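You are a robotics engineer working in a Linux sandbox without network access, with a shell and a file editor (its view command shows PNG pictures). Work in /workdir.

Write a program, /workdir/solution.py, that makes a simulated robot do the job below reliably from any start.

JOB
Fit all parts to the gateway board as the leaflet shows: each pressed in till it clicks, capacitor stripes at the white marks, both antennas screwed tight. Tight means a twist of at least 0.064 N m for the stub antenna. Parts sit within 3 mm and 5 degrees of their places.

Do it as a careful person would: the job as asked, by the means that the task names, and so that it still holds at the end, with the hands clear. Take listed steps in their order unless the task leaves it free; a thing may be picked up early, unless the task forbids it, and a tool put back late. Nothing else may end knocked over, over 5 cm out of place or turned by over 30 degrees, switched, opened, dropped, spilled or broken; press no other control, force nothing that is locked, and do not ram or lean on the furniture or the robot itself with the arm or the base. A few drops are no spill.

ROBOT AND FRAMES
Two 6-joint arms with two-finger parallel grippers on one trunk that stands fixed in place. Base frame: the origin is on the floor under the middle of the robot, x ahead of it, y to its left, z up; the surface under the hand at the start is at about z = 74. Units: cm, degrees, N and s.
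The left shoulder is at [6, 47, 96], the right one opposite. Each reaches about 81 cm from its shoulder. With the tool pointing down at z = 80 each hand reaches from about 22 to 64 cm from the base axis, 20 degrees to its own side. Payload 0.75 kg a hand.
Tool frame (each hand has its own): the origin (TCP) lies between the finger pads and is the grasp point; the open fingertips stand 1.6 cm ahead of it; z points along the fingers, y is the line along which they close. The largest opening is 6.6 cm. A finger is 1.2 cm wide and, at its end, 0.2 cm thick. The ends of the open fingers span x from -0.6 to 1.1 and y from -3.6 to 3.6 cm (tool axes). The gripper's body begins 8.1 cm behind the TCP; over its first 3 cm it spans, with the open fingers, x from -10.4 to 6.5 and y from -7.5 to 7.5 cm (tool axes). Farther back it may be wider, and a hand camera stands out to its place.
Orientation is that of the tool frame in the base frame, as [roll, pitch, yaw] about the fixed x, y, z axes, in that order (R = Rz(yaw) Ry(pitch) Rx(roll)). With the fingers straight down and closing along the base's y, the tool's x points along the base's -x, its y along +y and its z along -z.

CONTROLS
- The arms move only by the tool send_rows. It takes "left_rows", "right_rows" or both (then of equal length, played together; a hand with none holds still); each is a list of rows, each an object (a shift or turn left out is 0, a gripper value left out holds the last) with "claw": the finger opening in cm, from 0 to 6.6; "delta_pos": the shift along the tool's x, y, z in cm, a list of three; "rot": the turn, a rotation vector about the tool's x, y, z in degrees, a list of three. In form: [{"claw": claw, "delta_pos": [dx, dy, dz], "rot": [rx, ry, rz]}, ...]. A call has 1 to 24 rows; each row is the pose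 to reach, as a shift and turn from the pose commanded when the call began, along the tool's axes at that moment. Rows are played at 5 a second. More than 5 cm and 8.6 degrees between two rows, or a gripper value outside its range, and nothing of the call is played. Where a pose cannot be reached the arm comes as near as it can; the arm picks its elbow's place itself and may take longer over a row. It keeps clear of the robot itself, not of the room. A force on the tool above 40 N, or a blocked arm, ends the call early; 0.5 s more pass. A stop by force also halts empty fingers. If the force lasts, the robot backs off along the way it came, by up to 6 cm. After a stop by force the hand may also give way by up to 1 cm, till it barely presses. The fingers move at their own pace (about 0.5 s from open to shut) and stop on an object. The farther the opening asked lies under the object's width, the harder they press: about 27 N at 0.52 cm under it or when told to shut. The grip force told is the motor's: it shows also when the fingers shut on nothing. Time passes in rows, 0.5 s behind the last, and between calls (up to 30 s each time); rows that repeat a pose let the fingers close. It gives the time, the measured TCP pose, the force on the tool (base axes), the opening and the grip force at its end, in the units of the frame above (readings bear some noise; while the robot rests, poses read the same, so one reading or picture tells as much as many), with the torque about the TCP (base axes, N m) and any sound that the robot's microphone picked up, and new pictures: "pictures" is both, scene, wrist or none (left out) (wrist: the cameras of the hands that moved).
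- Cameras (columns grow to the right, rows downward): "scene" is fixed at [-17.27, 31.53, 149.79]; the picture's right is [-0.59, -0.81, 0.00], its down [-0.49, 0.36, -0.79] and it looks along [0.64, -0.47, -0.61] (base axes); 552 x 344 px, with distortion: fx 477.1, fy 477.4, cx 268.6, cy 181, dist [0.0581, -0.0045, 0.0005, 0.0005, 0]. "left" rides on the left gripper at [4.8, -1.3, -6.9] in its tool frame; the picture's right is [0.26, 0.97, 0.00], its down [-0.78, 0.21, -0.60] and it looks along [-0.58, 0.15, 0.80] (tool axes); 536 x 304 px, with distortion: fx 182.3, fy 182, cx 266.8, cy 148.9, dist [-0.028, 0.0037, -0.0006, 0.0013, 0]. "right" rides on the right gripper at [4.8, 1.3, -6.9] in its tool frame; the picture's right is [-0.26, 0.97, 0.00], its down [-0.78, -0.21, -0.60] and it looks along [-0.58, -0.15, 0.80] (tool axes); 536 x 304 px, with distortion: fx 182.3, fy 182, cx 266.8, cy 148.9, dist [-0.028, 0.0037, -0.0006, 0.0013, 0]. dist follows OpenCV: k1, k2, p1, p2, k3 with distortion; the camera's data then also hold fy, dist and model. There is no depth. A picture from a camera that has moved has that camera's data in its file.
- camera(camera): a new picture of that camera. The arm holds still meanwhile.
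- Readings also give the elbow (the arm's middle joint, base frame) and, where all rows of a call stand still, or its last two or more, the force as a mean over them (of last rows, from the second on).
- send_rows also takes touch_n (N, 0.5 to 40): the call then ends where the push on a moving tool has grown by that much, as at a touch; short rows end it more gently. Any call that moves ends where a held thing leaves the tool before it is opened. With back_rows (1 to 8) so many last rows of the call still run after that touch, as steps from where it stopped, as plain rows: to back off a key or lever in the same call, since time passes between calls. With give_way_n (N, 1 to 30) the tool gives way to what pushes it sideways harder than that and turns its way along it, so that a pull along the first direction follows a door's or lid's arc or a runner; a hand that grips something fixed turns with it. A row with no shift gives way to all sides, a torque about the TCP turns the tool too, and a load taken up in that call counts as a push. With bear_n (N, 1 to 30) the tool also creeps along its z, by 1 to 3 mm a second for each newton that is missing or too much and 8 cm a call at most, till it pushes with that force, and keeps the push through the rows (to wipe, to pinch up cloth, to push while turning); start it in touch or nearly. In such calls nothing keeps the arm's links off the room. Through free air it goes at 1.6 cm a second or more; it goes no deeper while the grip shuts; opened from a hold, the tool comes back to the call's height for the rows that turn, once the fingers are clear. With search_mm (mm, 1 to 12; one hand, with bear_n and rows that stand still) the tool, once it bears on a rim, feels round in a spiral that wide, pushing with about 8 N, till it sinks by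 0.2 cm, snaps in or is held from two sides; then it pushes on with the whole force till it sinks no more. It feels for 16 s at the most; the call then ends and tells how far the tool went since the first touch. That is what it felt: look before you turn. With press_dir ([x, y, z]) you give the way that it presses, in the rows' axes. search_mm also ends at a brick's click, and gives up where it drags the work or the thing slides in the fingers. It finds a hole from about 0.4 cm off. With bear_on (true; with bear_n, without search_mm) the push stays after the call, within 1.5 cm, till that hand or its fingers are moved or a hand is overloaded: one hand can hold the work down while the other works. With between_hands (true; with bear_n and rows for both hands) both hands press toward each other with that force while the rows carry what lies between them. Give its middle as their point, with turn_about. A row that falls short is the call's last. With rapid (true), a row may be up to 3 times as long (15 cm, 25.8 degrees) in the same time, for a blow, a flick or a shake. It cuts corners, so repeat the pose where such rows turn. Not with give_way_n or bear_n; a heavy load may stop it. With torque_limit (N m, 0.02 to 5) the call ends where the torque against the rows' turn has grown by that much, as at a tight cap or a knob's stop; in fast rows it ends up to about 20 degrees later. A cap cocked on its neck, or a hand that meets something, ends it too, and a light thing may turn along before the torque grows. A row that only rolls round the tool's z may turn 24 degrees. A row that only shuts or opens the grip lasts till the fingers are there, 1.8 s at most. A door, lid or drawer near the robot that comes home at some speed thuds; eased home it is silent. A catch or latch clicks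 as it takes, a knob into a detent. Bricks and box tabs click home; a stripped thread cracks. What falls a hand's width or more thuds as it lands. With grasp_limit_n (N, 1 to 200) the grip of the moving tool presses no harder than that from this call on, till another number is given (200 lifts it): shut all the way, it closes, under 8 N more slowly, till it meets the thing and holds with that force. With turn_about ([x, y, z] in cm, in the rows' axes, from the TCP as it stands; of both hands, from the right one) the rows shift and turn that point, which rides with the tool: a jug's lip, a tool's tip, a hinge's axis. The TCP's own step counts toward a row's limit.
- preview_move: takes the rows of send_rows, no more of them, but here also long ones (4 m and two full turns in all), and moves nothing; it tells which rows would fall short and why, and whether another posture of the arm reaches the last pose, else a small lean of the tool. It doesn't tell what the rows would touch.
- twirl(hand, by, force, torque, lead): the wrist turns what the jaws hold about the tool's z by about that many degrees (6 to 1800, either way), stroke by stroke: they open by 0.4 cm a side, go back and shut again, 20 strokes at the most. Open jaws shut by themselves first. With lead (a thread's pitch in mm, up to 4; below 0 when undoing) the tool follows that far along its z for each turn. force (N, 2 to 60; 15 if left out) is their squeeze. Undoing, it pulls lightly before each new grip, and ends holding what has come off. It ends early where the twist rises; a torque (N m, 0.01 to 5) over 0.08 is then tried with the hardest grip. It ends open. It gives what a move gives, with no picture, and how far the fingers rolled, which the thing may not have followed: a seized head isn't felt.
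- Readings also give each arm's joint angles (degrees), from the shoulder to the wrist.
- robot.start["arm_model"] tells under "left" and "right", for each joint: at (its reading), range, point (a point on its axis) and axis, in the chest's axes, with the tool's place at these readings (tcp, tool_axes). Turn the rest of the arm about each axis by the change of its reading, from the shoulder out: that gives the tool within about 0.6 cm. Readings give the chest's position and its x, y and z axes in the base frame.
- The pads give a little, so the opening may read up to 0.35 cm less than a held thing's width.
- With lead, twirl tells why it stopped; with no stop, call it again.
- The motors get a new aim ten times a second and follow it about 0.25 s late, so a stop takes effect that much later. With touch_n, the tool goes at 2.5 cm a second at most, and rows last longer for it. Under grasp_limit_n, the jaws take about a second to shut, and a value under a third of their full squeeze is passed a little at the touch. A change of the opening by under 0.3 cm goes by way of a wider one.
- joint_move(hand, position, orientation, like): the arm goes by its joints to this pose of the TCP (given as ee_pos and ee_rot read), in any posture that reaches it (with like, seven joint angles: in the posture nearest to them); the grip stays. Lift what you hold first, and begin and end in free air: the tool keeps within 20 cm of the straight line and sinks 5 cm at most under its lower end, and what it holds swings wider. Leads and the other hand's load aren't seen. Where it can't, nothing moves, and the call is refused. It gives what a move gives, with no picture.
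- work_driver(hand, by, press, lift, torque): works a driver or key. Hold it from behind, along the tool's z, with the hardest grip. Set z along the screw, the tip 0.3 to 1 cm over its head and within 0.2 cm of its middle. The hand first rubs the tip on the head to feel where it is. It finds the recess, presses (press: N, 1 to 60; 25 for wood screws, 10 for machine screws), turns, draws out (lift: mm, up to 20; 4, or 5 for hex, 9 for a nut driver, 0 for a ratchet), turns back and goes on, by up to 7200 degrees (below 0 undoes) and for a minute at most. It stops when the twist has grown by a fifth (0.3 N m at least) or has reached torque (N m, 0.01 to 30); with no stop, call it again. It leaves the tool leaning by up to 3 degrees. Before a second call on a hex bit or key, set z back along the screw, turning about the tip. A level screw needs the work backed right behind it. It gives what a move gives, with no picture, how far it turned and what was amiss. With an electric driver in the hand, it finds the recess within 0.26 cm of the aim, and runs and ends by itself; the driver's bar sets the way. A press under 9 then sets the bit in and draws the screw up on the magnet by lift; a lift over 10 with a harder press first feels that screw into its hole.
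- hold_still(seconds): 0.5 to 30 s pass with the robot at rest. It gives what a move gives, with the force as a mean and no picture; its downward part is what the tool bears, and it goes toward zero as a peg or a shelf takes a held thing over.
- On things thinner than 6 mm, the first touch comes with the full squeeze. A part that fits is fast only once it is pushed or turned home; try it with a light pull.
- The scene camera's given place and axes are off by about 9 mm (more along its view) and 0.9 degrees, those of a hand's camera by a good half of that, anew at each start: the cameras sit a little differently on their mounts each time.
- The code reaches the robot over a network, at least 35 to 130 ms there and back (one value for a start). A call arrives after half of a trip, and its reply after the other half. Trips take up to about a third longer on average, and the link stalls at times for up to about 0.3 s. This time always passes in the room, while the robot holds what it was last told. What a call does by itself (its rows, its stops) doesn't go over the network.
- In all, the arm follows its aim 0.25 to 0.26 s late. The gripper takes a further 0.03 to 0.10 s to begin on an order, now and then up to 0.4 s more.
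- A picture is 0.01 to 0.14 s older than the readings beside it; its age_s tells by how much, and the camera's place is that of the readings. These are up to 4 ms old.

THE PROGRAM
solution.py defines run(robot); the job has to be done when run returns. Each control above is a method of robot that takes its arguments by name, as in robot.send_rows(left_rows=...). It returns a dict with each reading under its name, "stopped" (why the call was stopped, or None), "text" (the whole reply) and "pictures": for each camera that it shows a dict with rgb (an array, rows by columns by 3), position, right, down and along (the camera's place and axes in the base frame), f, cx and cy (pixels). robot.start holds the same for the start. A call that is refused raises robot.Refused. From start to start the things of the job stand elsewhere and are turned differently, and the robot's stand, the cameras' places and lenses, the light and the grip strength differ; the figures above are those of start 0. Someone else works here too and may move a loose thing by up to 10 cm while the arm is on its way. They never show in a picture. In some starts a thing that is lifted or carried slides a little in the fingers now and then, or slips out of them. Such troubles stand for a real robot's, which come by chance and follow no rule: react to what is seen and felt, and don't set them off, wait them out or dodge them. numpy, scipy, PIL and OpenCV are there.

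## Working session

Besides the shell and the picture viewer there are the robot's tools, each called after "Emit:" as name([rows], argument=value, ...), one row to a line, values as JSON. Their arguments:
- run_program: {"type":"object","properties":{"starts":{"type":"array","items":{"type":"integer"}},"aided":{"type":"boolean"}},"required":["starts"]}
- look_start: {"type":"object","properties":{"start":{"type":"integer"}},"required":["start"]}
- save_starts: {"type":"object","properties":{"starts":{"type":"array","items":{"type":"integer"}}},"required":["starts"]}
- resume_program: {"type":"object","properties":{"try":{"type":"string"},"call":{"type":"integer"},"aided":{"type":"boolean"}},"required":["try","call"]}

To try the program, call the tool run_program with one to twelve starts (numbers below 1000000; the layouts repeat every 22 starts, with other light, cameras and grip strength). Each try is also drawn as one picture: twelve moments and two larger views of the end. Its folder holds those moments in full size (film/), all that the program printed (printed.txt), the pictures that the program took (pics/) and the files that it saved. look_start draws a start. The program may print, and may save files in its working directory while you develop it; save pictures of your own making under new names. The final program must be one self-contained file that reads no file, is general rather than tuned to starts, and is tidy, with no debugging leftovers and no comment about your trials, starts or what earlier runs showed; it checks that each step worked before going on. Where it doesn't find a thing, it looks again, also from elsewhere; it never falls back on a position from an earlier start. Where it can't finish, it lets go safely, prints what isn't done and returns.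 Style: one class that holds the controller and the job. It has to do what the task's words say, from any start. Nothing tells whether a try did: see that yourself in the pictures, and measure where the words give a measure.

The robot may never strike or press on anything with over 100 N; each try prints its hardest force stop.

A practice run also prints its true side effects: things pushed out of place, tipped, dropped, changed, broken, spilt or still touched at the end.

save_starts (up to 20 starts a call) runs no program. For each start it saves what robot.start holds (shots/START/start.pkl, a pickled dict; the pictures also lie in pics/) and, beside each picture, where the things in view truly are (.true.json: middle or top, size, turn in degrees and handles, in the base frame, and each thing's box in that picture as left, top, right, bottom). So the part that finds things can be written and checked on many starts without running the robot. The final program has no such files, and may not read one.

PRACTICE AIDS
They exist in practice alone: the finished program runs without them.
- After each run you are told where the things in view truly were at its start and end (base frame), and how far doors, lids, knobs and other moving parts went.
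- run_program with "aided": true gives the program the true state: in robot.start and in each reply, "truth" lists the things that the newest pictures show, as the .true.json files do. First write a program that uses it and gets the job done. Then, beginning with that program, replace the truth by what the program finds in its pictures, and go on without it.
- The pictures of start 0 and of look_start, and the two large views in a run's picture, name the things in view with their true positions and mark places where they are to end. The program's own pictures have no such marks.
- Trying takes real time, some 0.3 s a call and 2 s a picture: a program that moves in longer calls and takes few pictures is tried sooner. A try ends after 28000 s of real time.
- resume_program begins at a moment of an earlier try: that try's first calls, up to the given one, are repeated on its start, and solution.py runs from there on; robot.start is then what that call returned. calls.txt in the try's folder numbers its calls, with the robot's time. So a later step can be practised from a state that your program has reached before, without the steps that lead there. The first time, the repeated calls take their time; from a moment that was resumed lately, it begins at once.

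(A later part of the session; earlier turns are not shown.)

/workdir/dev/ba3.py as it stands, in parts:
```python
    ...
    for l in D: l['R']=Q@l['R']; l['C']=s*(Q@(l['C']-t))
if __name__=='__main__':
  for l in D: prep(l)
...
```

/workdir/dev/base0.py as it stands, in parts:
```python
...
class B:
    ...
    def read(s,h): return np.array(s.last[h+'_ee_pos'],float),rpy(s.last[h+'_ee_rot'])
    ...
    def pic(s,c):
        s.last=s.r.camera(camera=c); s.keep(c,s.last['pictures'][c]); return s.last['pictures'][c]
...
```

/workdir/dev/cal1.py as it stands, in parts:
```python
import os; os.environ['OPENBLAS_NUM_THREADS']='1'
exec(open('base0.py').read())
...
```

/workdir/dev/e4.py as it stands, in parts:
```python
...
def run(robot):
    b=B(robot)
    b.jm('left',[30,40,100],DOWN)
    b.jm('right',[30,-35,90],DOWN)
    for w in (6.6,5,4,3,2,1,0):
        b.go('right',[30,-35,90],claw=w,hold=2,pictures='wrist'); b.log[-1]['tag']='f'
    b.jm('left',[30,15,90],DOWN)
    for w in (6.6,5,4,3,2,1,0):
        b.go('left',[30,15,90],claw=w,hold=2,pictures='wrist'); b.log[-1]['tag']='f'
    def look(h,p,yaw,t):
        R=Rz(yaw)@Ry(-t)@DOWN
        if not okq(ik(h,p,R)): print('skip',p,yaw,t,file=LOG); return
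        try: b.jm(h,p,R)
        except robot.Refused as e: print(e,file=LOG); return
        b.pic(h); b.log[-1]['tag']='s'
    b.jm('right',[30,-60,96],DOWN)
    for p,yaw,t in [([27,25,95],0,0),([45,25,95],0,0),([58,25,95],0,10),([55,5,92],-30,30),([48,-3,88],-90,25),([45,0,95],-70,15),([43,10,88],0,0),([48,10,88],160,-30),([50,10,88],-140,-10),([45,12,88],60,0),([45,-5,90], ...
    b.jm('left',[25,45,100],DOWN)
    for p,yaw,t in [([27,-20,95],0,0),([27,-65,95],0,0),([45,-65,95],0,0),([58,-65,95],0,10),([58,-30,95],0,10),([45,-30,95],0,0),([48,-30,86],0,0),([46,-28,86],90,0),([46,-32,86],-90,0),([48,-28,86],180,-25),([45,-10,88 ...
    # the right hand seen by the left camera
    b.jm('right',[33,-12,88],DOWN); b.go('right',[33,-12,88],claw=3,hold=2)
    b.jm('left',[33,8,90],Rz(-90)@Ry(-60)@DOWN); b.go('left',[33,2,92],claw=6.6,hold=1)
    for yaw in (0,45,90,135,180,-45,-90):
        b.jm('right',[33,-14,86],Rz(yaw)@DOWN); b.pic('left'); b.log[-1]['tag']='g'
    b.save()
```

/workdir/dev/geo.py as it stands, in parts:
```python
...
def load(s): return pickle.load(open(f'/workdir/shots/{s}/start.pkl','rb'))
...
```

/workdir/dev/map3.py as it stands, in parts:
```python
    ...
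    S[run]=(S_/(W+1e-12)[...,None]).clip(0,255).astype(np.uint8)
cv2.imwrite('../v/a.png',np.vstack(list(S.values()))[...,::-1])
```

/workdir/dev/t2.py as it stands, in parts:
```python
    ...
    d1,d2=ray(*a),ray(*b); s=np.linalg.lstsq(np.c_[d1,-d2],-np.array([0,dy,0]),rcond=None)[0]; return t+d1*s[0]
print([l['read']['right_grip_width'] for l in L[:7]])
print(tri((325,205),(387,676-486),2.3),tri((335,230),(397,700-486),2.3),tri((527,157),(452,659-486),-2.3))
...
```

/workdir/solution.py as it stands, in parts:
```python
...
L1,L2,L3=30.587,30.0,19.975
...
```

```bash
mkdir -p /workdir/src; cd /workdir/src; cat > a_geo.py <<'E'
"""Fits all parts to the gateway board in the order of the leaflet. Units: cm, degrees, N, s."""
from types import SimpleNamespace as Record

import cv2
import numpy as np
from scipy.optimize import least_squares
from scipy.spatial import ConvexHull
from scipy.spatial.transform import Rotation

# ---------------------------------------------------------------- geometry

HANDS = ("left", "right")
EX, EY, EZ = np.eye(3)
DOWN = np.diag([-1.0, 1.0, -1.0])


def turn(vector):
    """Rotation matrices of rotation vectors in degrees."""
    v = np.radians(np.asarray(vector, float))
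    angle = np.linalg.norm(v, axis=-1)[..., None, None]
    k = np.cross(np.eye(3), v[..., None, :])
    return np.eye(3) + np.sinc(angle / np.pi) * k + 0.5 * np.sinc(angle / 2 / np.pi) ** 2 * (k @ k)


def about(axis, degrees):
    return turn(np.asarray(degrees, float)[..., None] * axis)


def turn_vector(matrix):
    return Rotation.from_matrix(matrix).as_rotvec(degrees=True)


def angle_of(matrix):
    return np.degrees(np.arccos(np.clip((np.trace(matrix, axis1=-2, axis2=-1) - 1) / 2, -1, 1)))


def unit(v):
    return v / np.maximum(np.linalg.norm(v, axis=-1, keepdims=True), 1e-9)


def pose(position=(0, 0, 0), rotation=np.eye(3)):
    """Homogeneous transforms; the leading axes of the arguments broadcast."""
    position, rotation = np.asarray(position, float), np.asarray(rotation, float)
    t = np.zeros(np.broadcast_shapes(position.shape[:-1], rotation.shape[:-2]) + (4, 4))
    t[..., :3, :3], t[..., :3, 3], t[..., 3, 3] = rotation, position, 1
    return t


def inverse(t):
    back = np.swapaxes(t[..., :3, :3], -1, -2)
    return pose(-(back @ t[..., :3, 3:])[..., 0], back)


def apply(t, points):
    return np.asarray(points, float) @ np.swapaxes(t[..., :3, :3], -1, -2) + (
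        t[:3, 3] if t.ndim == 2 else t[..., None, :3, 3])


def nudged(t, step):
    """The pose shifted by step[:3] and turned about its own origin by step[3:], in the outer axes."""
    step = np.asarray(step, float)
    return pose(t[..., :3, 3] + step[..., :3], turn(step[..., 3:]) @ t[..., :3, :3])


def shifted(t, shift):
    return pose(t[..., :3, 3] + shift, t[..., :3, :3])


def difference(a, b):
    """The step that nudges pose b onto pose a."""
    return np.r_[a[:3, 3] - b[:3, 3], turn_vector(a[:3, :3] @ b[:3, :3].T)]


def along_lines(lines, spacing):
    """Points spread over line segments, and the segments' directions there."""
    points, directions = [], []
    for a, b in np.asarray(lines, float):
        n = max(1, round(np.linalg.norm(b - a) / spacing))
        points.append(a + np.outer((np.arange(n) + 0.5) / n, b - a))
        directions.append(np.tile(unit(b - a), (n, 1)))
    return np.concatenate(points), np.concatenate(directions)


def best_of(score, spread, rounds, count, rng):
    """Cross-entropy search about zero for the parameters with the highest score."""
    mean, cov = np.zeros(len(spread)), np.diag(np.square(spread))
    best, top = mean, -np.inf
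    for _ in range(rounds):
        trial = mean + rng.standard_normal((count, len(spread))) @ np.linalg.cholesky(cov).T
        trial[0] = best
        value = score(trial)
        elite = trial[np.argsort(-value)[:max(8, count // 10)]]
        best, top = elite[0], value.max()
        cov = 0.3 * cov + 0.7 * (elite - mean).T @ (elite - mean) / len(elite)
        mean = elite.mean(0)
    return best, top


# ---------------------------------------------------------------- cameras

def project(lens, points):
    """Pixels of points given in the camera's frame."""
    fx, fy, cx, cy, k1, k2, p1, p2, k3 = lens
    depth = np.maximum(points[..., 2], 0.3)
    x, y = np.clip(points[..., 0] / depth, -3, 3), np.clip(points[..., 1] / depth, -3, 3)
    r2 = x * x + y * y
    gain = 1 + r2 * (k1 + r2 * (k2 + r2 * k3))
    return np.stack([fx * (x * gain + 2 * p1 * x * y + p2 * (r2 + 2 * x * x)) + cx,
                     fy * (y * gain + p1 * (r2 + 2 * y * y) + 2 * p2 * x * y) + cy], -1)


def sight_lines(lens, pixels):
    """Directions in the camera's frame that these pixels look along."""
    matrix = np.array([[lens[0], 0, lens[2]], [0, lens[1], lens[3]], [0, 0, 1]])
    flat = cv2.undistortPoints(np.asarray(pixels, float).reshape(-1, 1, 2), matrix, np.array(lens[4:]))
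    return np.c_[flat[:, 0], np.ones(len(flat))]


def lens_of(picture):
    return (picture["f"], picture.get("fy", picture["f"]), picture["cx"], picture["cy"],
            *picture.get("dist", (0.0,) * 5))


def sample(image, pixels):
    """The image's values at fractional pixels."""
    flat = np.asarray(pixels, np.float32).reshape(-1, 2)
    grid = np.resize(flat, (len(flat) // 1024 + 1, 1024, 2))
    values = cv2.remap(image, grid, None, cv2.INTER_LINEAR, borderMode=cv2.BORDER_REPLICATE)
    return values.reshape(-1, *image.shape[2:])[:len(flat)].reshape(*pixels.shape[:-1], *image.shape[2:])


def in_picture(image, pixels, margin=3):
    return ((pixels > margin) & (pixels < np.array(image.shape[1::-1]) - 1 - margin)).all(-1)


def line_normals(lens, points, directions):
    """Pixels of points on lines (camera frame) and the lines' normals in the picture."""
    pixels = project(lens, points)
    ahead = unit(project(lens, points + 0.01 * directions) - pixels)
    return pixels, np.stack([ahead[..., 1], -ahead[..., 0]], -1)


def peak(response, offsets):
    """Where each row of the response is highest, to a fraction of a step, and how high."""
    i = np.clip(response.argmax(1), 1, len(offsets) - 2)
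    a, b, c = (response[np.arange(len(i)), i + k] for k in (-1, 0, 1))
    inside = (b >= a) & (b >= c)
    fraction = np.clip(0.5 * (a - c) / np.minimum(a - 2 * b + c, -1e-6), -0.5, 0.5)
    return offsets[i] + fraction * (offsets[1] - offsets[0]), np.where(inside, b, 0)


def across(image, pixels, normals, offsets):
    return sample(image, pixels[:, None] + offsets[:, None] * normals[:, None])


def find_steps(image, pixels, normals, reach):
    """Offsets along the normals of the strongest rise of a one-channel image, and its size."""
    offsets = np.arange(-reach, reach + 0.01, 0.5)
    rise = across(image, pixels, normals, offsets + 1.0) - across(image, pixels, normals, offsets - 1.0)
    return peak(rise, offsets)

E
cd ../dev; cat > fing.py <<'E'
import os; os.environ['OPENBLAS_NUM_THREADS']='1'
exec(open('../src/a_geo.py').read())
import pickle
np.set_printoptions(precision=3,suppress=True,linewidth=160)
print(turn([0,0,90]).round(2))
MR=turn([-25.68,-33.365,100.80]); MIR=np.diag([1.,-1,1])
MOUNT={'right':pose([4.8,1.27,-6.95],MR),'left':pose([4.8,-1.27,-6.95],MIR@MR@np.diag([-1.,1,1]))}
cams={}
def add(s,h,pic,w):
    g=pic['rgb'].astype(np.float32).max(2)
    cams.setdefault((s,h),[]).append(Record(g=g,lens=lens_of(pic),w=w,rgb=pic['rgb']))
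for s in range(20):
    st=pickle.load(open(f'../shots/{s}/start.pkl','rb'))
    for h in HANDS: add(s,h,st['pictures'][h],6.6)
for s in (6,8,12):
    for l in pickle.load(open(f'../runs/005_start{s}/log.pkl','rb')):
        if l.get('tag')=='f' and l['read'][l['cam']+'_grip_width']>3.5: add(s,l['cam'],l['pic'],round(l['read'][l['cam']+'_grip_width'],1))
E0=np.array([[[.85,.1,1.4],[2.0,1.0,-1.8]],[[-.08,0,1.1],[-1.0,0,-5]],[[.1,0,1.35],[.7,0,1.5]]])
FR=[np.linspace(0,1,n) for n in (14,20,3)]
def pts(E,w):
    P=np.concatenate([a+np.outer(f,b-a) for (a,b),f in zip(E,FR)]); D=np.concatenate([np.tile(unit(b-a),(len(f),1))*s for (a,b),f,s in zip(E,FR,(1,-1,1))])
    P=P+[0,w/2,0]; return np.r_[P,P@MIR],np.r_[D,-D@MIR]
def coarse(h,v,E):
    P,D=pts(E,v.w); rng=np.random.default_rng(0); x=np.zeros(6)
    dark=np.clip((130-v.g)/50,0,1)
    for off,sp in ((7,[.6,.6,.6,.5,.5,.5]),(2.5,[.15,.15,.15,.5,.5,.5])):
        im=cv2.GaussianBlur(dark,(0,0),off*.6)
        def sc(X):
            T=inverse(nudged(MOUNT[h],x+X)); uv,n=line_normals(v.lens,apply(T,P),D@np.swapaxes(T[:,:3,:3],1,2))
            return ((sample(im,uv-off*n)-sample(im,uv+off*n))*in_picture(im,uv)).mean(1)-0.004*(((x+X)/[.6,.6,.6,.5,.5,.5])**2).sum(1)
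        d,top=best_of(sc,sp,8,400,rng); x=x+d
    return x,top
if __name__=='__main__':
  keys=list(cams); X={}
  for k in keys:
    X[k],top=coarse(k[1],cams[k][0],E0)
  E=E0.copy()
  KN={(1,'right'):[-1.28,-.13,.34,-.15,-.28,-.05],(6,'right'):[-.15,-.25,.06,0,.25,0],(8,'right'):[-.08,.13,-.09,.52,.21,-.09]}
  from scipy.sparse import lil_matrix
  for reach in (9,6,4,2.5,2):
    obs=[]
    for i,k in enumerate(keys):
        for v in cams[k]:
            P,D=pts(E,v.w); T=inverse(nudged(MOUNT[k[1]],X[k])); uv,n=line_normals(v.lens,apply(T,P),D@T[:3,:3].T)
            d,a=find_steps(v.g,uv,n,reach); ok=(a>35)&in_picture(v.g,uv,6)&(sample(v.g,uv+(d-2.5)[:,None]*n)<125)
            obs.append((i,k,v,ok,(uv+d[:,None]*n)[ok],n[ok]))
    def res(x):
        E=x[:18].reshape(3,2,3); Y=x[18:].reshape(-1,6)
        r=[((project(v.lens,apply(inverse(nudged(MOUNT[k[1]],Y[i])),pts(E,v.w)[0][ok]))-uv)*n).sum(1) for i,k,v,ok,uv,n in obs]
        tang=((E-E0)*unit(E0[:,1]-E0[:,0])[:,None]).sum(2).ravel()*5
        return np.concatenate(r+[((Y-[KN.get(k,np.zeros(6)) for k in keys])/[[.5,.5,.5,.5,.5,.5] if k not in KN else [.06,.15,.08,.1,.1,.5] for k in keys]).ravel()*.25,(E-E0).ravel()*.1,tang])
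    N=sum(o[3].sum() for o in obs); n=len(keys); S=lil_matrix((N+6*n+24,18+6*n),dtype=int); r=0
    for i,k,v,ok,_,_ in obs: S[r:r+ok.sum(),:18]=1; S[r:r+ok.sum(),18+6*i:24+6*i]=1; r+=ok.sum()
    S[N+np.arange(6*n),18+np.arange(6*n)]=1; S[N+6*n:,:18]=1
    s=least_squares(res,np.r_[E.ravel(),np.ravel([X[k] for k in keys])],jac_sparsity=S,loss='soft_l1',f_scale=.3,x_scale='jac',max_nfev=30,tr_options=dict(atol=1e-12,btol=1e-12,maxiter=2000))
    E=s.x[:18].reshape(3,2,3); X=dict(zip(keys,s.x[18:].reshape(-1,6))); print(reach,N,np.median(abs(s.fun[:N])),np.percentile(abs(s.fun[:N]),95),flush=True)
  print(E); A=np.array(list(X.values())); print(A.mean(0),A.std(0)); [print(k,X[k],KN[k]) for k in KN]
  r=0;out=[]
  for i,k,v,ok,_,_ in obs: out.append((round(float(np.median(abs(s.fun[r:r+ok.sum()]))),2),int(ok.sum()))); r+=ok.sum()
  print(out)
  pickle.dump((E,X),open('fing.pkl','wb'))
  ims=[]
  for k in [(0,'right'),(1,'right'),(12,'right'),(3,'left')]:
    v=cams[k][0]; im=cv2.resize(v.rgb[...,::-1],None,fx=1.6,fy=1.6)
    for u in project(v.lens,apply(inverse(nudged(MOUNT[k[1]],X[k])),pts(E,v.w)[0])): cv2.circle(im,tuple(((u+.5)*1.6-.5).round().astype(int).tolist()),2,(0,0,255),-1)
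    ims.append(im)
  cv2.imwrite('../v/a.png',np.vstack([np.hstack(ims[:2]),np.hstack(ims[2:])]))
E
time python fing.py
```

```text
[[ 0. -1.  0.]
 [ 1.  0.  0.]
 [ 0.  0.  1.]]
9 4172 0.09799748011249454 0.40269161590206387
6 4113 0.08989911031198936 0.362572022148069
4 4105 0.07835685095923878 0.3182239193500015
2.5 4100 0.07220629089042761 0.3164742637540223
2 4100 0.07193904018932482 0.3118893581598661
[[[ 0.855  0.262  1.447]
  [ 1.508  1.66  -1.791]]

 [[-0.276  0.038  1.13 ]
  [-2.44   0.641 -4.783]]

 [[ 0.052 -0.004  1.541]
  [ 0.683  0.009  1.57 ]]]
[-0.078  0.051  0.056 -0.066 -0.05  -0.12 ] [0.471 0.349 0.558 0.416 0.275 0.481]
(1, 'right') [-1.218 -0.46   0.158 -0.84  -0.202 -2.324] [-1.28, -0.13, 0.34, -0.15, -0.28, -0.05]
(6, 'right') [-0.166 -0.243  0.055  0.065  0.249  0.148] [-0.15, -0.25, 0.06, 0, 0.25, 0]
(8, 'right') [-0.105  0.127 -0.008  0.539  0.214 -0.181] [-0.08, 0.13, -0.09, 0.52, 0.21, -0.09]
[(0.06, 70), (0.09, 72), (0.07, 71), (0.13, 63), (0.08, 73), (0.08, 66), (0.08, 73), (0.06, 63), (0.07, 70), (0.1, 70), (0.08, 74), (0.09, 71), (0.07, 73), (0.07, 74), (0.07, 74), (0.08, 74), (0.06, 72), (0.07, 73), (0.07, 69), (0.09, 69), (0.09, 69), (0.06, 72), (0.08, 68), (0.07, 72), (0.05, 72), (0.08, 71), (0.07, 67), (0.08, 72), (0.1, 68), (0.09, 67), (0.08, 72), (0.06, 72), (0.05, 74), (0.08, 74), (0.06, 74), (0.07, 73), (0.1, 68), (0.08, 69), (0.05, 72), (0.06, 69), (0.09, 62), (0.07, 70), (0.06, 70), (0.05, 72), (0.06, 71), (0.08, 71), (0.07, 74), (0.07, 74), (0.07, 69), (0.07, 72), (0.09, 73), (0.08, 71), (0.06, 74), (0.06, 71), (0.06, 70), (0.07, 64), (0.06, 71), (0.07, 72)]
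real	1m13.431s
user	1m12.577s
sys	0m0.412s
```

View /workdir/v/a.png

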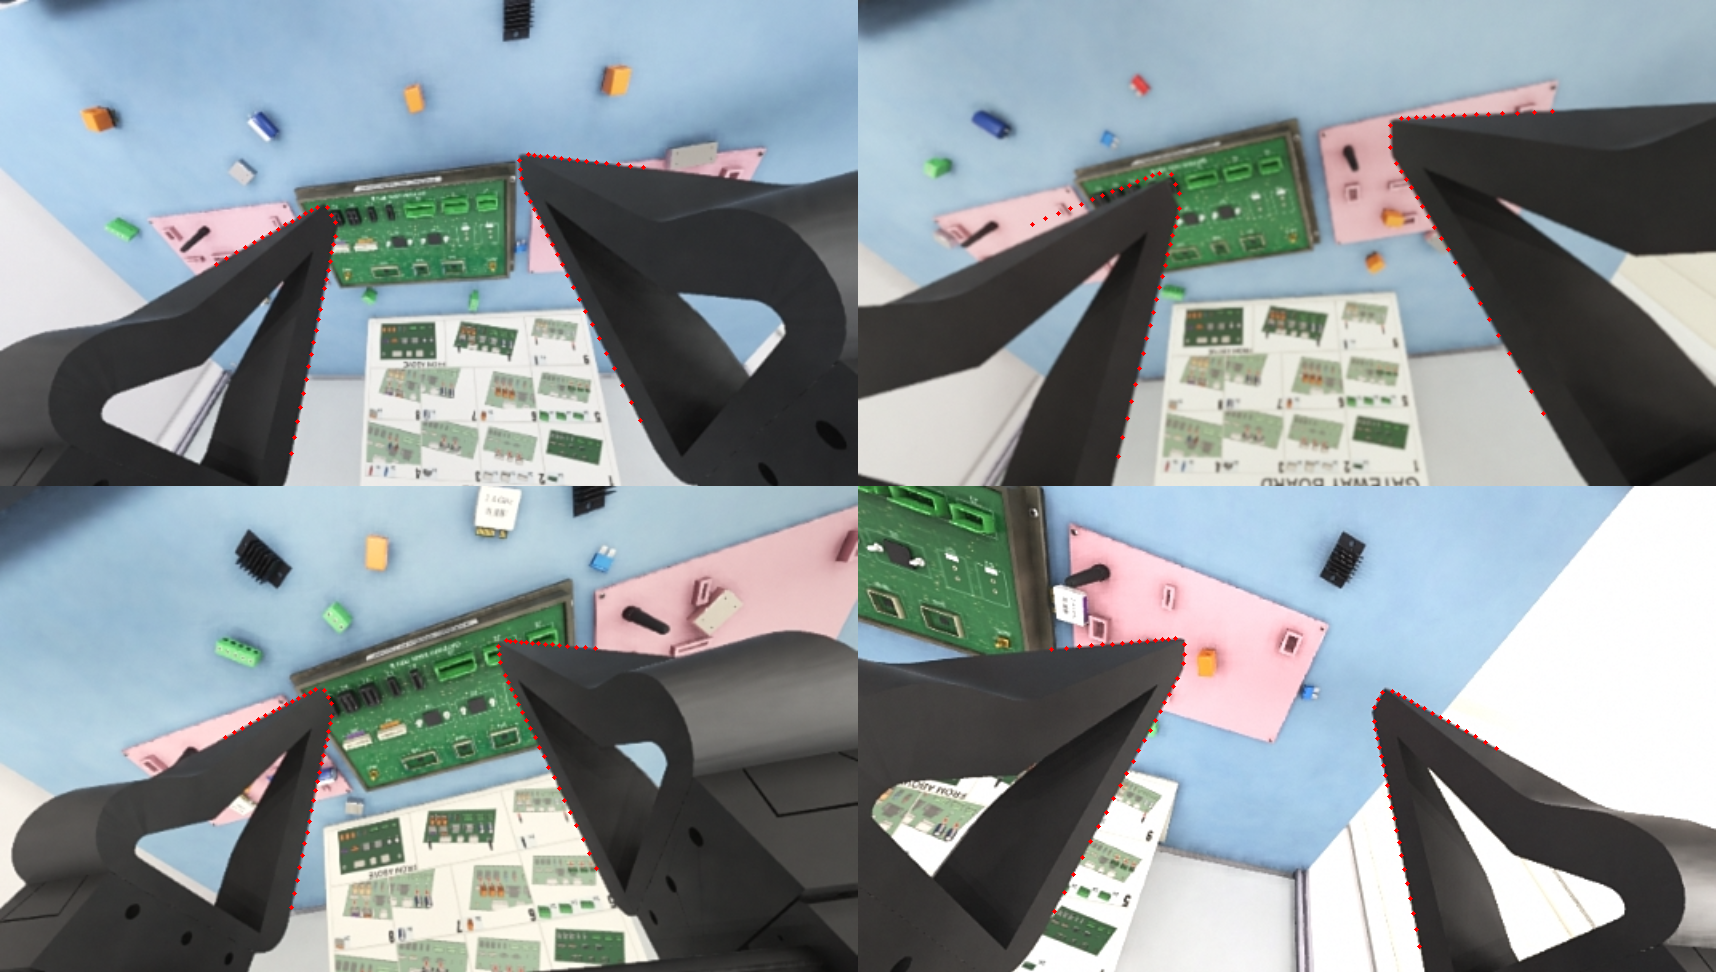

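```bash
cd /workdir/dev; sed -i 's/^E0=.*/E0=np.array([[[.855,.262,1.447],[1.508,1.66,-1.791]],[[-.276,.038,1.13],[-2.44,.641,-4.783]],[[.052,0,1.541],[.683,.009,1.57]]])/; s/for reach in (9,6,4,2.5,2)/for reach in (6,3,2)/' fing.py; time python fing.py | cut -c1-600
```

```text
[[ 0. -1.  0.]
 [ 1.  0.  0.]
 [ 0.  0.  1.]]
6 4140 0.08898265714046225 0.3146322595585862
3 4121 0.07314851247787259 0.3081885058113699
2 4120 0.07010510455142689 0.30767853168469467
[[[ 0.85   0.236  1.434]
  [ 1.499  1.634 -1.803]]

 [[-0.253  0.033  1.12 ]
  [-2.411  0.632 -4.795]]

 [[ 0.055 -0.004  1.473]
  [ 0.686  0.01   1.501]]]
[-0.076  0.061 -0.005 -0.041 -0.037 -0.061] [0.471 0.337 0.562 0.393 0.273 0.326]
(1, 'right') [-1.213 -0.129  0.445 -0.051 -0.321 -0.159] [-1.28, -0.13, 0.34, -0.15, -0.28, -0.05]
(6, 'right') [-0.17  -0.241 -0.016  0.062  0.304  0.166] [-0.15, -0.25, 0.06, 0, 0.25, 0]
(8, 'right') [-0.104  0.12  -0.084  0.512  0.249 -0.212] [-0.08, 0.13, -0.09, 0.52, 0.21, -0.09]
[(0.06, 70), (0.07, 71), (0.06, 72), (0.07, 66), (0.07, 73), (0.06, 68), (0.1, 73), (0.06, 62), (0.08, 70), (0.11, 70), (0.06, 74), (0.08, 69), (0.07, 72), (0.06, 74), (0.07, 74), (0.09, 74), (0.09, 71), (0.07, 72), (0.07, 71), (0.12, 69), (0.07, 69), (0.07, 72), (0.07, 67), (0.08, 72), (0.08, 73), (0.05, 72), (0.06, 69), (0.06, 73), (0.08, 70), (0.09, 69), (0.06, 72), (0.06, 71), (0.07, 74), (0.08, 74), (0.06, 74), (0.07, 74), (0.1, 68), (0.1, 69), (0.07, 73), (0.07, 69), (0.08, 64), (0.06, 70), (0.07, 70), (0.07, 73), (0.06, 72), (0.08, 71), (0.05, 74), (0.05, 74), (0.07, 70), (0.08, 74), (0
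real	0m31.207s
user	0m30.551s
sys	0m0.250s
```

```bash
cd /workdir/dev; python - <<'E'
import pickle,numpy as np
np.set_printoptions(precision=3,suppress=True,linewidth=160)
r=pickle.load(open('rect.pkl','rb'))
print(type(r))
for k,v in (r.items() if isinstance(r,dict) else enumerate(r)): print(k,np.array(v))
D=pickle.load(open('D6.pkl','rb')); print(D[0].keys(), D[0]['read'].keys() if 'read' in D[0] else '')
print([(i,l['ok']) for i,l in enumerate(D) if not l['ok']])
for l in D[:38]: print(l['C'],l['R'][:,2],l['read']['right_grip_width'])
E
```

```text
<class 'list'>
0 [ 5.256  6.631 11.203 12.593]
1 [4.226 7.243 4.048 7.869]
2 [ 4.317  7.133 -0.625  2.212]
3 [ 4.411  7.04  -7.672 -2.636]
4 [  5.229   6.607 -12.594 -11.19 ]
5 [-1.719  1.739 10.57  13.063]
6 [-1.72   1.738  7.194  9.685]
7 [-1.374  1.377  1.494  6.052]
8 [-1.376  1.374 -3.87   0.686]
9 [-1.086  1.075 -8.625 -4.854]
10 [ -1.085   1.072 -13.191  -9.401]
11 [-6.796 -4.625 10.096 12.946]
12 [-6.801 -4.624  5.646  9.262]
13 [-6.795 -4.625  0.511  4.864]
14 [-6.696 -4.338 -2.183 -0.99 ]
15 [-6.698 -4.349 -4.736 -3.568]
16 [-6.851 -4.198 -7.935 -5.941]
17 [ -6.85   -4.201 -10.496  -8.518]
18 [ -6.853  -4.197 -13.079 -11.09 ]
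dict_keys(['cam', 'pic', 'read', 'run', 'mask', 'R', 'C', 'ok', 'e', 'u', 'um']) dict_keys(['stopped', 'text', 'clock', 'left_ee_pos', 'left_ee_rot', 'left_wrist_force', 'left_ft_torque', 'left_grip_width', 'left_finger_force', 'left_joint angles', 'left_elbow', 'right_ee_pos', 'right_ee_rot', 'right_wrist_force', 'right_ft_torque', 'right_grip_width', 'right_finger_force', 'right_joint angles', 'right_elbow', "right joints allow a turn about the tool's z of", 'chest position', 'chest axes'])
[(0, False), (1, False), (8, False), (25, False), (32, False), (37, False)]
[ -3.672 -12.453  13.972] [-0.208  0.24  -0.948] 6.6
[-6.738 -5.858 13.631] [-0.092  0.247 -0.965] 6.6
[-4.881  1.747 12.946] [-0.204  0.111 -0.973] 6.6
[-4.781  7.556 12.808] [-0.2    0.105 -0.974] 6.6
[ 0.833  7.719 12.538] [-0.202  0.109 -0.973] 6.6
[ 1.268  2.111 12.064] [-0.21   0.108 -0.972] 6.6
[ 1.299 -3.742 12.382] [-0.214  0.111 -0.971] 6.6
[ 1.298 -9.812 12.564] [-0.206  0.117 -0.972] 6.6
[13.095 -8.969 10.64 ] [-0.545  0.071 -0.835] 6.6
[ 7.027 -4.086 12.675] [-0.212  0.114 -0.971] 6.6
[ 6.915  1.942 12.8  ] [-0.211  0.11  -0.971] 6.6
[ 6.796  7.887 12.635] [-0.21   0.107 -0.972] 6.6
[ 0.256 -0.687 21.714] [-0.203  0.11  -0.973] 6.6
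[-1.547 -1.158 29.086] [-0.217  0.105 -0.97 ] 6.6
[-8.645 -9.519 11.179] [ 0.57  -0.143 -0.809] 6.6
[-9.14  -2.915 11.035] [ 0.575 -0.139 -0.806] 6.6
[-9.292  3.657 11.308] [ 0.577 -0.142 -0.804] 6.6
[-9.348 10.588 10.992] [ 0.579 -0.145 -0.803] 6.6
[-3.217 10.52  10.64 ] [ 0.575 -0.154 -0.804] 6.6
[-2.808  4.132 10.137] [ 0.565 -0.156 -0.81 ] 6.6
[-2.713 -2.891 10.359] [ 0.563 -0.153 -0.812] 6.6
[-2.788 -9.809 10.405] [ 0.564 -0.149 -0.812] 6.6
[ 2.734 -9.609 10.865] [ 0.567 -0.145 -0.811] 6.6
[ 2.799 -2.881 10.884] [ 0.572 -0.142 -0.808] 6.6
[ 2.809  3.895 10.776] [ 0.571 -0.144 -0.808] 6.6
[ 1.085 10.524 12.016] [ 0.597 -0.096 -0.796] 6.6
[ -6.166 -12.366  11.553] [ 0.113  0.572 -0.813] 6.6
[-6.459 -3.925 11.803] [ 0.113  0.57  -0.814] 6.6
[-6.542  4.824 11.769] [ 0.116  0.566 -0.816] 6.6
[ 3.311  5.348 11.342] [ 0.124  0.564 -0.816] 6.6
[ 3.643 -3.348 10.921] [ 0.117  0.563 -0.818] 6.6
[  3.924 -12.422  10.612] [ 0.113  0.568 -0.815] 6.6
[ -8.628 -12.863  11.71 ] [ 0.14   0.137 -0.981] 6.6
[-4.297  3.452 11.363] [-0.134 -0.605 -0.784] 6.6
[-4.371 12.509 11.402] [-0.132 -0.608 -0.783] 6.6
[ 5.476 12.545 11.244] [-0.142 -0.607 -0.782] 6.6
[ 5.791  3.346 10.485] [-0.155 -0.605 -0.781] 6.6
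[ 6.701 -1.748  9.416] [-0.246 -0.772 -0.586] 6.6
```

```bash
cd /workdir
cd src; cat > b_model.py <<'E'
# ---------------------------------------------------------------- convex solids

def solid(vertices, material=None):
    """A convex body: its corners, face planes and edges with the two faces that meet there."""
    vertices = np.asarray(vertices, float)
    hull = ConvexHull(vertices)
    same = np.abs(hull.equations[:, None] - hull.equations).max(2) < 1e-6
    first, face = np.unique(same.argmax(1), return_inverse=True)
    edges = [(*np.delete(corners, k), face[i], face[j])
             for i, corners in enumerate(hull.simplices)
             for k, j in enumerate(hull.neighbors[i]) if face[i] < face[j]]
    edges = np.array(edges)
    return Record(vertices=vertices[hull.vertices], planes=hull.equations[first], lines=vertices[edges[:, :2]],
                  sides=edges[:, 2:], triangles=vertices[hull.simplices], material=material)


def block(x, y, z, material=None):
    """A box; a single number stands for a length centred on zero."""
    x, y, z = ((-s / 2, s / 2) if np.isscalar(s) else s for s in (x, y, z))
    return solid([(a, b, c) for a in x for b in y for c in z], material)


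def rod(diameter, z, material=None, at=(0, 0), sides=20):
    """An upright cylinder, or a cone if two diameters are given."""
    a = np.arange(sides) * 2 * np.pi / sides
    return solid([(at[0] + d / 2 * np.cos(t), at[1] + d / 2 * np.sin(t), h)
                  for d, h in zip(np.broadcast_to(diameter, 2), z) for t in a], material)


def entry(body, origin, rays):
    """After how many ray lengths each ray enters the body; infinite where it misses."""
    slope = rays @ body.planes[:, :3].T
    height = body.planes[:, :3] @ origin + body.planes[:, 3]
    reach = -height / np.where(np.abs(slope) < 1e-9, 1e-9, slope)
    inward = slope < -1e-9
    enter = np.where(inward, reach, 0).max(-1)
    return np.where(enter < np.where(inward, np.inf, reach).min(-1), enter, np.inf)


def nearest_entry(bodies, origin, rays):
    """As entry, for the first of several bodies, each given with its pose."""
    nearest = np.full(rays.shape[:-1], np.inf)
    for body, place in bodies:
        back = inverse(place)
        nearest = np.minimum(nearest, entry(body, apply(back, origin), rays @ back[:3, :3].T))
    return nearest


def outline(body, eye):
    """Which of the body's edges form its outline as seen from this point."""
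    facing = body.planes[:, :3] @ eye + body.planes[:, 3] > 0
    return facing[body.sides[:, 0]] != facing[body.sides[:, 1]]


# ---------------------------------------------------------------- the robot

UPPER_ARM, FOREARM, HAND_LENGTH = 30.587, 30.0, 19.975
SHOULDER = {"left": np.array([6.0, 47.0, 96.0]), "right": np.array([6.0, -47.0, 96.0])}
TOOL_AXES = np.array([[0, 0, 1.0], [0, 1, 0], [-1, 0, 0]])
JOINT_LOW = np.array([-170, -165, 8, -168, -98, -168])
JOINT_HIGH = np.array([170, -8, 155, 168, 120, 168])
JOINT_ZERO = np.array([0, 78.78, 11.2, 0, 0, 0])
JOINT_SIGN = {"left": np.array([-1, 1, 1, -1, 1, -1]), "right": np.ones(6)}
MIRROR = np.diag([1.0, -1.0, 1.0])
CAMERA_AXES = turn([-25.68, -33.365, 100.8])
MOUNT = {"right": pose([4.8, 1.27, -6.95], CAMERA_AXES),
         "left": pose([4.8, -1.27, -6.95], MIRROR @ CAMERA_AXES @ np.diag([-1.0, 1, 1]))}
OPEN = 6.6

# The finger on the tool's +y side, with y counted from its gripping face.
FINGER_EDGES = np.array([[[0.85, 0.236, 1.48], [1.499, 1.634, -1.76]],
                         [[-2.411, 0.632, -4.75], [-0.253, 0.033, 1.17]],
                         [[0.055, 0.0, 1.52], [0.686, 0.01, 1.55]]])
FINGER_SHAPE = (
    [(-0.1, 0, 1.55), (0.8, 0, 1.58), (0.84, 0.2, 1.58), (-0.1, 0.2, 1.55)]
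    + [(x, y, -3.5) for x in (-1.96, 1.85) for y in (0.5, 2.39)],
    [(x, y, z) for y in (0.5, 2.9) for x, z in
     ((1.85, -3.5), (2.7, -4.7), (2.95, -5.5), (2.7, -6.3), (1.8, -8.1), (-2.2, -8.1), (-2.96, -6.3), (-1.96, -3.5))])
FINGERS = [(solid(np.array(shape) * [1, side, 1]), side) for side in (1, -1) for shape in FINGER_SHAPE]


def forward(hand, q):
    """The tool's pose at these joint angles."""
    upper = about(EZ, q[..., 0]) @ about(EY, q[..., 1])
    fore = upper @ about(EY, q[..., 2])
    wrist = fore @ about(EX, q[..., 3]) @ about(EY, q[..., 4]) @ about(EX, q[..., 5])
    tip = SHOULDER[hand] + UPPER_ARM * upper[..., 0] + FOREARM * fore[..., 0] + HAND_LENGTH * wrist[..., 0]
    return pose(tip, wrist @ TOOL_AXES)


def wrapped(degrees):
    return (degrees + 180) % 360 - 180


def postures(hand, tool):
    """The two sets of joint angles (wrist bent down, wrist bent up) for a tool pose; NaN beyond reach."""
    wrist = tool[..., :3, 3] - HAND_LENGTH * tool[..., :3, 2] - SHOULDER[hand]
    cosine = ((wrist ** 2).sum(-1) - UPPER_ARM ** 2 - FOREARM ** 2) / (2 * UPPER_ARM * FOREARM)
    elbow = np.arccos(np.where(np.abs(cosine) <= 1, cosine, np.nan))
    lift = (-np.arctan2(wrist[..., 2], np.hypot(wrist[..., 0], wrist[..., 1]))
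            - np.arctan2(FOREARM * np.sin(elbow), UPPER_ARM + FOREARM * cosine))
    swing = np.arctan2(wrist[..., 1], wrist[..., 0])
    fore = about(EZ, np.degrees(swing)) @ about(EY, np.degrees(lift + elbow))
    m = np.swapaxes(fore, -1, -2) @ tool[..., :3, :3] @ TOOL_AXES.T
    q = np.degrees(np.stack([swing, lift, elbow, np.arctan2(m[..., 1, 0], -m[..., 2, 0]),
                             np.arccos(np.clip(m[..., 0, 0], -1, 1)), np.arctan2(m[..., 0, 1], m[..., 0, 2])], -1))
    return np.stack([q, wrapped(q * [1, 1, 1, 1, -1, 1] + [0, 0, 0, 180, 0, 180])], -2)


def joints_near(hand, tool, like):
    """The joint angles for a tool pose that continue the given ones."""
    both = like + wrapped(postures(hand, tool) - like)
    return both[np.argmin(np.abs(both - like).sum(1))]


def joint_room(q):
    """How many degrees the joints keep from their ends and from a straight wrist; negative if unusable."""
    room = np.minimum(np.minimum(q - JOINT_LOW, JOINT_HIGH - q).min(-1), np.abs(q[..., 4]) - 10)
    return np.nan_to_num(room, nan=-90)


def fingers_at(tool, width):
    return [(body, tool @ pose(side * width / 2 * EY)) for body, side in FINGERS]


# ---------------------------------------------------------------- the station
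# Its frame: origin in the middle of the board's surface, x away from the robot, y to the left.

TABLE_LEVEL, TRAY_LEVEL = -2.8, -2.3
BOARD = block(17.0, 28.0, (-0.16, 0))
CARRIER = block(18.4, 29.4, (TABLE_LEVEL, -0.02))
TRAYS = [block((-7.6, 10.7), y, (TABLE_LEVEL, TRAY_LEVEL)) for y in ((18.0, 45.3), (-45.3, -18.0))]
# Printed frames round the sockets: x from, x to, y from, y to.
PRINTED_FRAMES = (
    (5.256, 6.631, 11.203, 12.593), (4.226, 7.243, 4.048, 7.869), (4.317, 7.133, -0.625, 2.212),
    (4.411, 7.040, -7.672, -2.636), (5.229, 6.607, -12.594, -11.190), (-1.719, 1.739, 10.570, 13.063),
    (-1.720, 1.738, 7.194, 9.685), (-1.374, 1.377, 1.494, 6.052), (-1.376, 1.374, -3.870, 0.686),
    (-1.086, 1.075, -8.625, -4.854), (-1.085, 1.072, -13.191, -9.401), (-6.796, -4.625, 10.096, 12.946),
    (-6.801, -4.624, 5.646, 9.262), (-6.795, -4.625, 0.511, 4.864), (-6.696, -4.338, -2.183, -0.990),
    (-6.698, -4.349, -4.736, -3.568), (-6.851, -4.198, -7.935, -5.941), (-6.850, -4.201, -10.496, -8.518),
    (-6.853, -4.197, -13.079, -11.090))
# Sockets: middle, extent in x and y, height.
SOCKETS = {
    "SH1": ((5.75, 5.97), (2.45, 3.2), 0.6), "SH2": ((5.75, 0.79), (2.27, 2.27), 0.6),
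    "SH3": ((5.75, -5.16), (2.06, 4.41), 0.6), "U1": ((0, 3.8), (0.6, 4.0), 1.0), "U2": ((0, -1.6), (0.6, 4.0), 1.0),
    "F1": ((-5.57, -1.6), (2.15, 0.8), 0.85), "F2": ((-5.57, -4.2), (2.15, 0.8), 0.85),
    "J1": ((-5.79, 11.6), (1.32, 2.57), 1.0), "J2": ((-5.79, 7.5), (1.32, 3.34), 1.0),
    "J3": ((-5.79, 2.7), (1.32, 4.1), 1.0), "K1": ((-5.57, -7.0), (2.35, 1.55), 1.0),
    "K2": ((-5.57, -9.6), (2.35, 1.55), 1.0), "K3": ((-5.57, -12.2), (2.35, 1.55), 1.0),
    "C1": ((0, 11.9), (1.4, 0.4), 0.05), "C2": ((0, 8.5), (1.4, 0.4), 0.05),
    "M1": ((0, -6.8), (0.85, 3.5), 0.9), "M2": ((0, -11.37), (0.85, 3.5), 0.9),
    "ANT1": ((5.93, 11.9), (1.0, 1.0), 1.2), "ANT2": ((5.93, -11.9), (1.0, 1.0), 1.2)}
FIXTURES = [block((x - a / 2, x + a / 2), (y - b / 2, y + b / 2), (0, h)) for (x, y), (a, b), h in SOCKETS.values()]


def frame_lines(x0, x1, y0, y1):
    corners = np.array([(x0, y0, 0), (x1, y0, 0), (x1, y1, 0), (x0, y1, 0)])
    return np.stack([corners, np.roll(corners, -1, 0)], 1)


PRINT_POINTS = along_lines(np.concatenate([frame_lines(*f) for f in PRINTED_FRAMES]), 0.4)
RIM_POINTS = along_lines(frame_lines(-8.5, 8.5, -14, 14), 0.6)

E
cd ../dev; cat > lib.py <<'E'
import os,glob; os.environ['OPENBLAS_NUM_THREADS']='1'
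exec(''.join(open(f).read() for f in sorted(glob.glob('/workdir/src/[a-y]_*.py'))))
import pickle,json,time
np.set_printoptions(precision=3,suppress=True,linewidth=170)
def show(ims,cols,name='a'):
    H=max(i.shape[0] for i in ims);W=max(i.shape[1] for i in ims)
    ims=[cv2.copyMakeBorder(np.ascontiguousarray(i),0,H-i.shape[0],0,W-i.shape[1],0) for i in ims]
    while len(ims)%cols: ims.append(ims[0]*0)
    cv2.imwrite(f'/workdir/v/{name}.png',np.vstack([np.hstack(ims[i:i+cols]) for i in range(0,len(ims),cols)])[...,::-1])
def big(rgb,s): return cv2.resize(np.clip(rgb,0,255).astype(np.uint8),None,fx=s,fy=s,interpolation=cv2.INTER_CUBIC)
def dots(im,uv,s,c=(255,0,0),r=1,o=(0,0)):
    for u in np.reshape(uv,(-1,2)): cv2.circle(im,tuple((((u-o+.5)*s-.5)*16).round().astype(int).tolist()),int(r*16),c,-1,cv2.LINE_AA,4)
def wire(im,lens,T,body,s,c=(255,0,0),o=(0,0),vis=True):
    eye=inverse(T)[:3,3]; f=body.planes[:,:3]@eye+body.planes[:,3]>0
    for (a,b),sd in zip(body.lines,body.sides):
        if vis and not f[sd].any(): continue
        if f[sd].all() and body.planes[sd[0],:3]@body.planes[sd[1],:3]>.9: continue
        P=apply(T,np.linspace(a,b,12)); P=P[(P[:,2]>.5)&(np.abs(P[:,:2]).max(1)<2.5*P[:,2])]
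        if len(P)>1: cv2.polylines(im,[(((project(lens,P)-o+.5)*s-.5)*16).round().astype(np.int32)],False,c,1,cv2.LINE_AA,4)
E
cat > t3.py <<'E'
from lib import *
E,X=pickle.load(open('fing.pkl','rb'))
L=pickle.load(open('../runs/005_start8/log.pkl','rb')); L2=pickle.load(open('../runs/005_start12/log.pkl','rb'))
ims=[]
for s,l in ((8,L[0]),(8,L[4]),(8,L[6]),(12,L2[1]),(12,L2[11]),(12,L2[13])):
    h=l['cam']; w=l['read'][h+'_grip_width']; C=nudged(MOUNT[h],X[s,h]+[0,0,.045,0,0,0]); im=big(255*(l['pic']['rgb']/255)**.6,1.5)
    for b,T in fingers_at(np.eye(4),w): wire(im,lens_of(l['pic']),inverse(C)@T,b,1.5)
    ims.append(im)
show(ims,2)
for l in (L[0],L[7]):
    h=l['cam']; r=l['read']; T=pose(r[h+'_ee_pos'],Rotation.from_euler('xyz',r[h+'_ee_rot'],degrees=True).as_matrix())
    print(postures(h,T), np.delete(r[h+'_joint angles'],2)*JOINT_SIGN[h]-JOINT_ZERO, difference(forward(h,postures(h,T)[1]),T))
st=pickle.load(open('../shots/0/start.pkl','rb'))
for h in HANDS:
    m=st['arm_model'][h]; print(m if not isinstance(m,dict) else {k:(v if k!='joints' else [(j['at'],j['range'],np.round(j['axis'],2).tolist()) for j in v]) for k,v in m.items()})
E
python t3.py
```

```text
[[  26.334  -85.711  120.229   -0.168   56.555   26.323]
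 [  26.334  -85.711  120.229  179.832  -56.555 -153.677]] [ 26.4  -85.68 120.2   -0.2   56.6   26.3 ] [-0. -0.  0. -0.  0.  0.]
[[-52.966 -64.006  92.243  -0.125  63.104 -52.7  ]
 [-52.966 -64.006  92.243 179.875 -63.104 127.3  ]] [-53.   -63.98  92.2   -0.1   63.2  -52.7 ] [-0. -0.  0. -0.  0.  0.]
{'at': [53.16, 23.41, 0.0, 75.03, 0.03, 82.9, 52.9], 'range': [[-175.0, 175.0], [-104.0, 70.0], [0.0, 0.0], [2.0, 178.0], [-175.0, 175.0], [-105.0, 126.0], [-175.0, 175.0]], 'point': [[6.0, 47.0, -4.8], [6.0, 47.0, 0.0], [6.0, 47.0, 0.0], [16.42, 33.09, 25.17], [28.28, 17.25, 22.23], [34.21, 9.34, 20.76], [34.06, 9.53, 10.29]], 'axis': [[0.0, 0.0, -1.0], [0.8004, 0.5995, 0.0], [0.0, 0.0, 0.0], [0.8004, 0.5995, 0.0], [-0.593, 0.7917, 0.1468], [0.8003, 0.5996, -0.0005], [0.0144, -0.0185, 0.9997]], 'slides': [False, False, False, False, False, False, False], 'tcp': [33.93, 9.71, 0.79], 'tool_axes': [[-0.9999, 0.0036, 0.0137], [0.0039, 0.9998, 0.0184], [-0.0136, 0.0185, -0.9997]]}
{'at': [50.44, 8.3, 0.0, 83.81, 0.1, 89.07, 50.14], 'range': [[-175.0, 175.0], [-104.0, 70.0], [0.0, 0.0], [2.0, 178.0], [-175.0, 175.0], [-105.0, 126.0], [-175.0, 175.0]], 'point': [[6.0, -47.0, -4.81], [6.0, -47.0, 0.0], [6.0, -47.0, 0.0], [12.51, -39.12, 28.83], [25.24, -23.71, 28.09], [31.6, -16.0, 27.72], [31.45, -16.16, 17.25]], 'axis': [[0.0, 0.0, 1.0], [-0.771, 0.6369, 0.0], [0.0, 0.0, 0.0], [-0.771, 0.6369, 0.0], [0.6365, 0.7704, -0.0368], [-0.7709, 0.6369, 0.0017], [-0.0144, -0.0148, -0.9998]], 'slides': [False, False, False, False, False, False, False], 'tcp': [31.32, -16.3, 7.75], 'tool_axes': [[-0.9999, -0.0044, 0.0137], [-0.0046, 0.9999, -0.0147], [-0.0136, -0.0148, -0.9998]]}
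```

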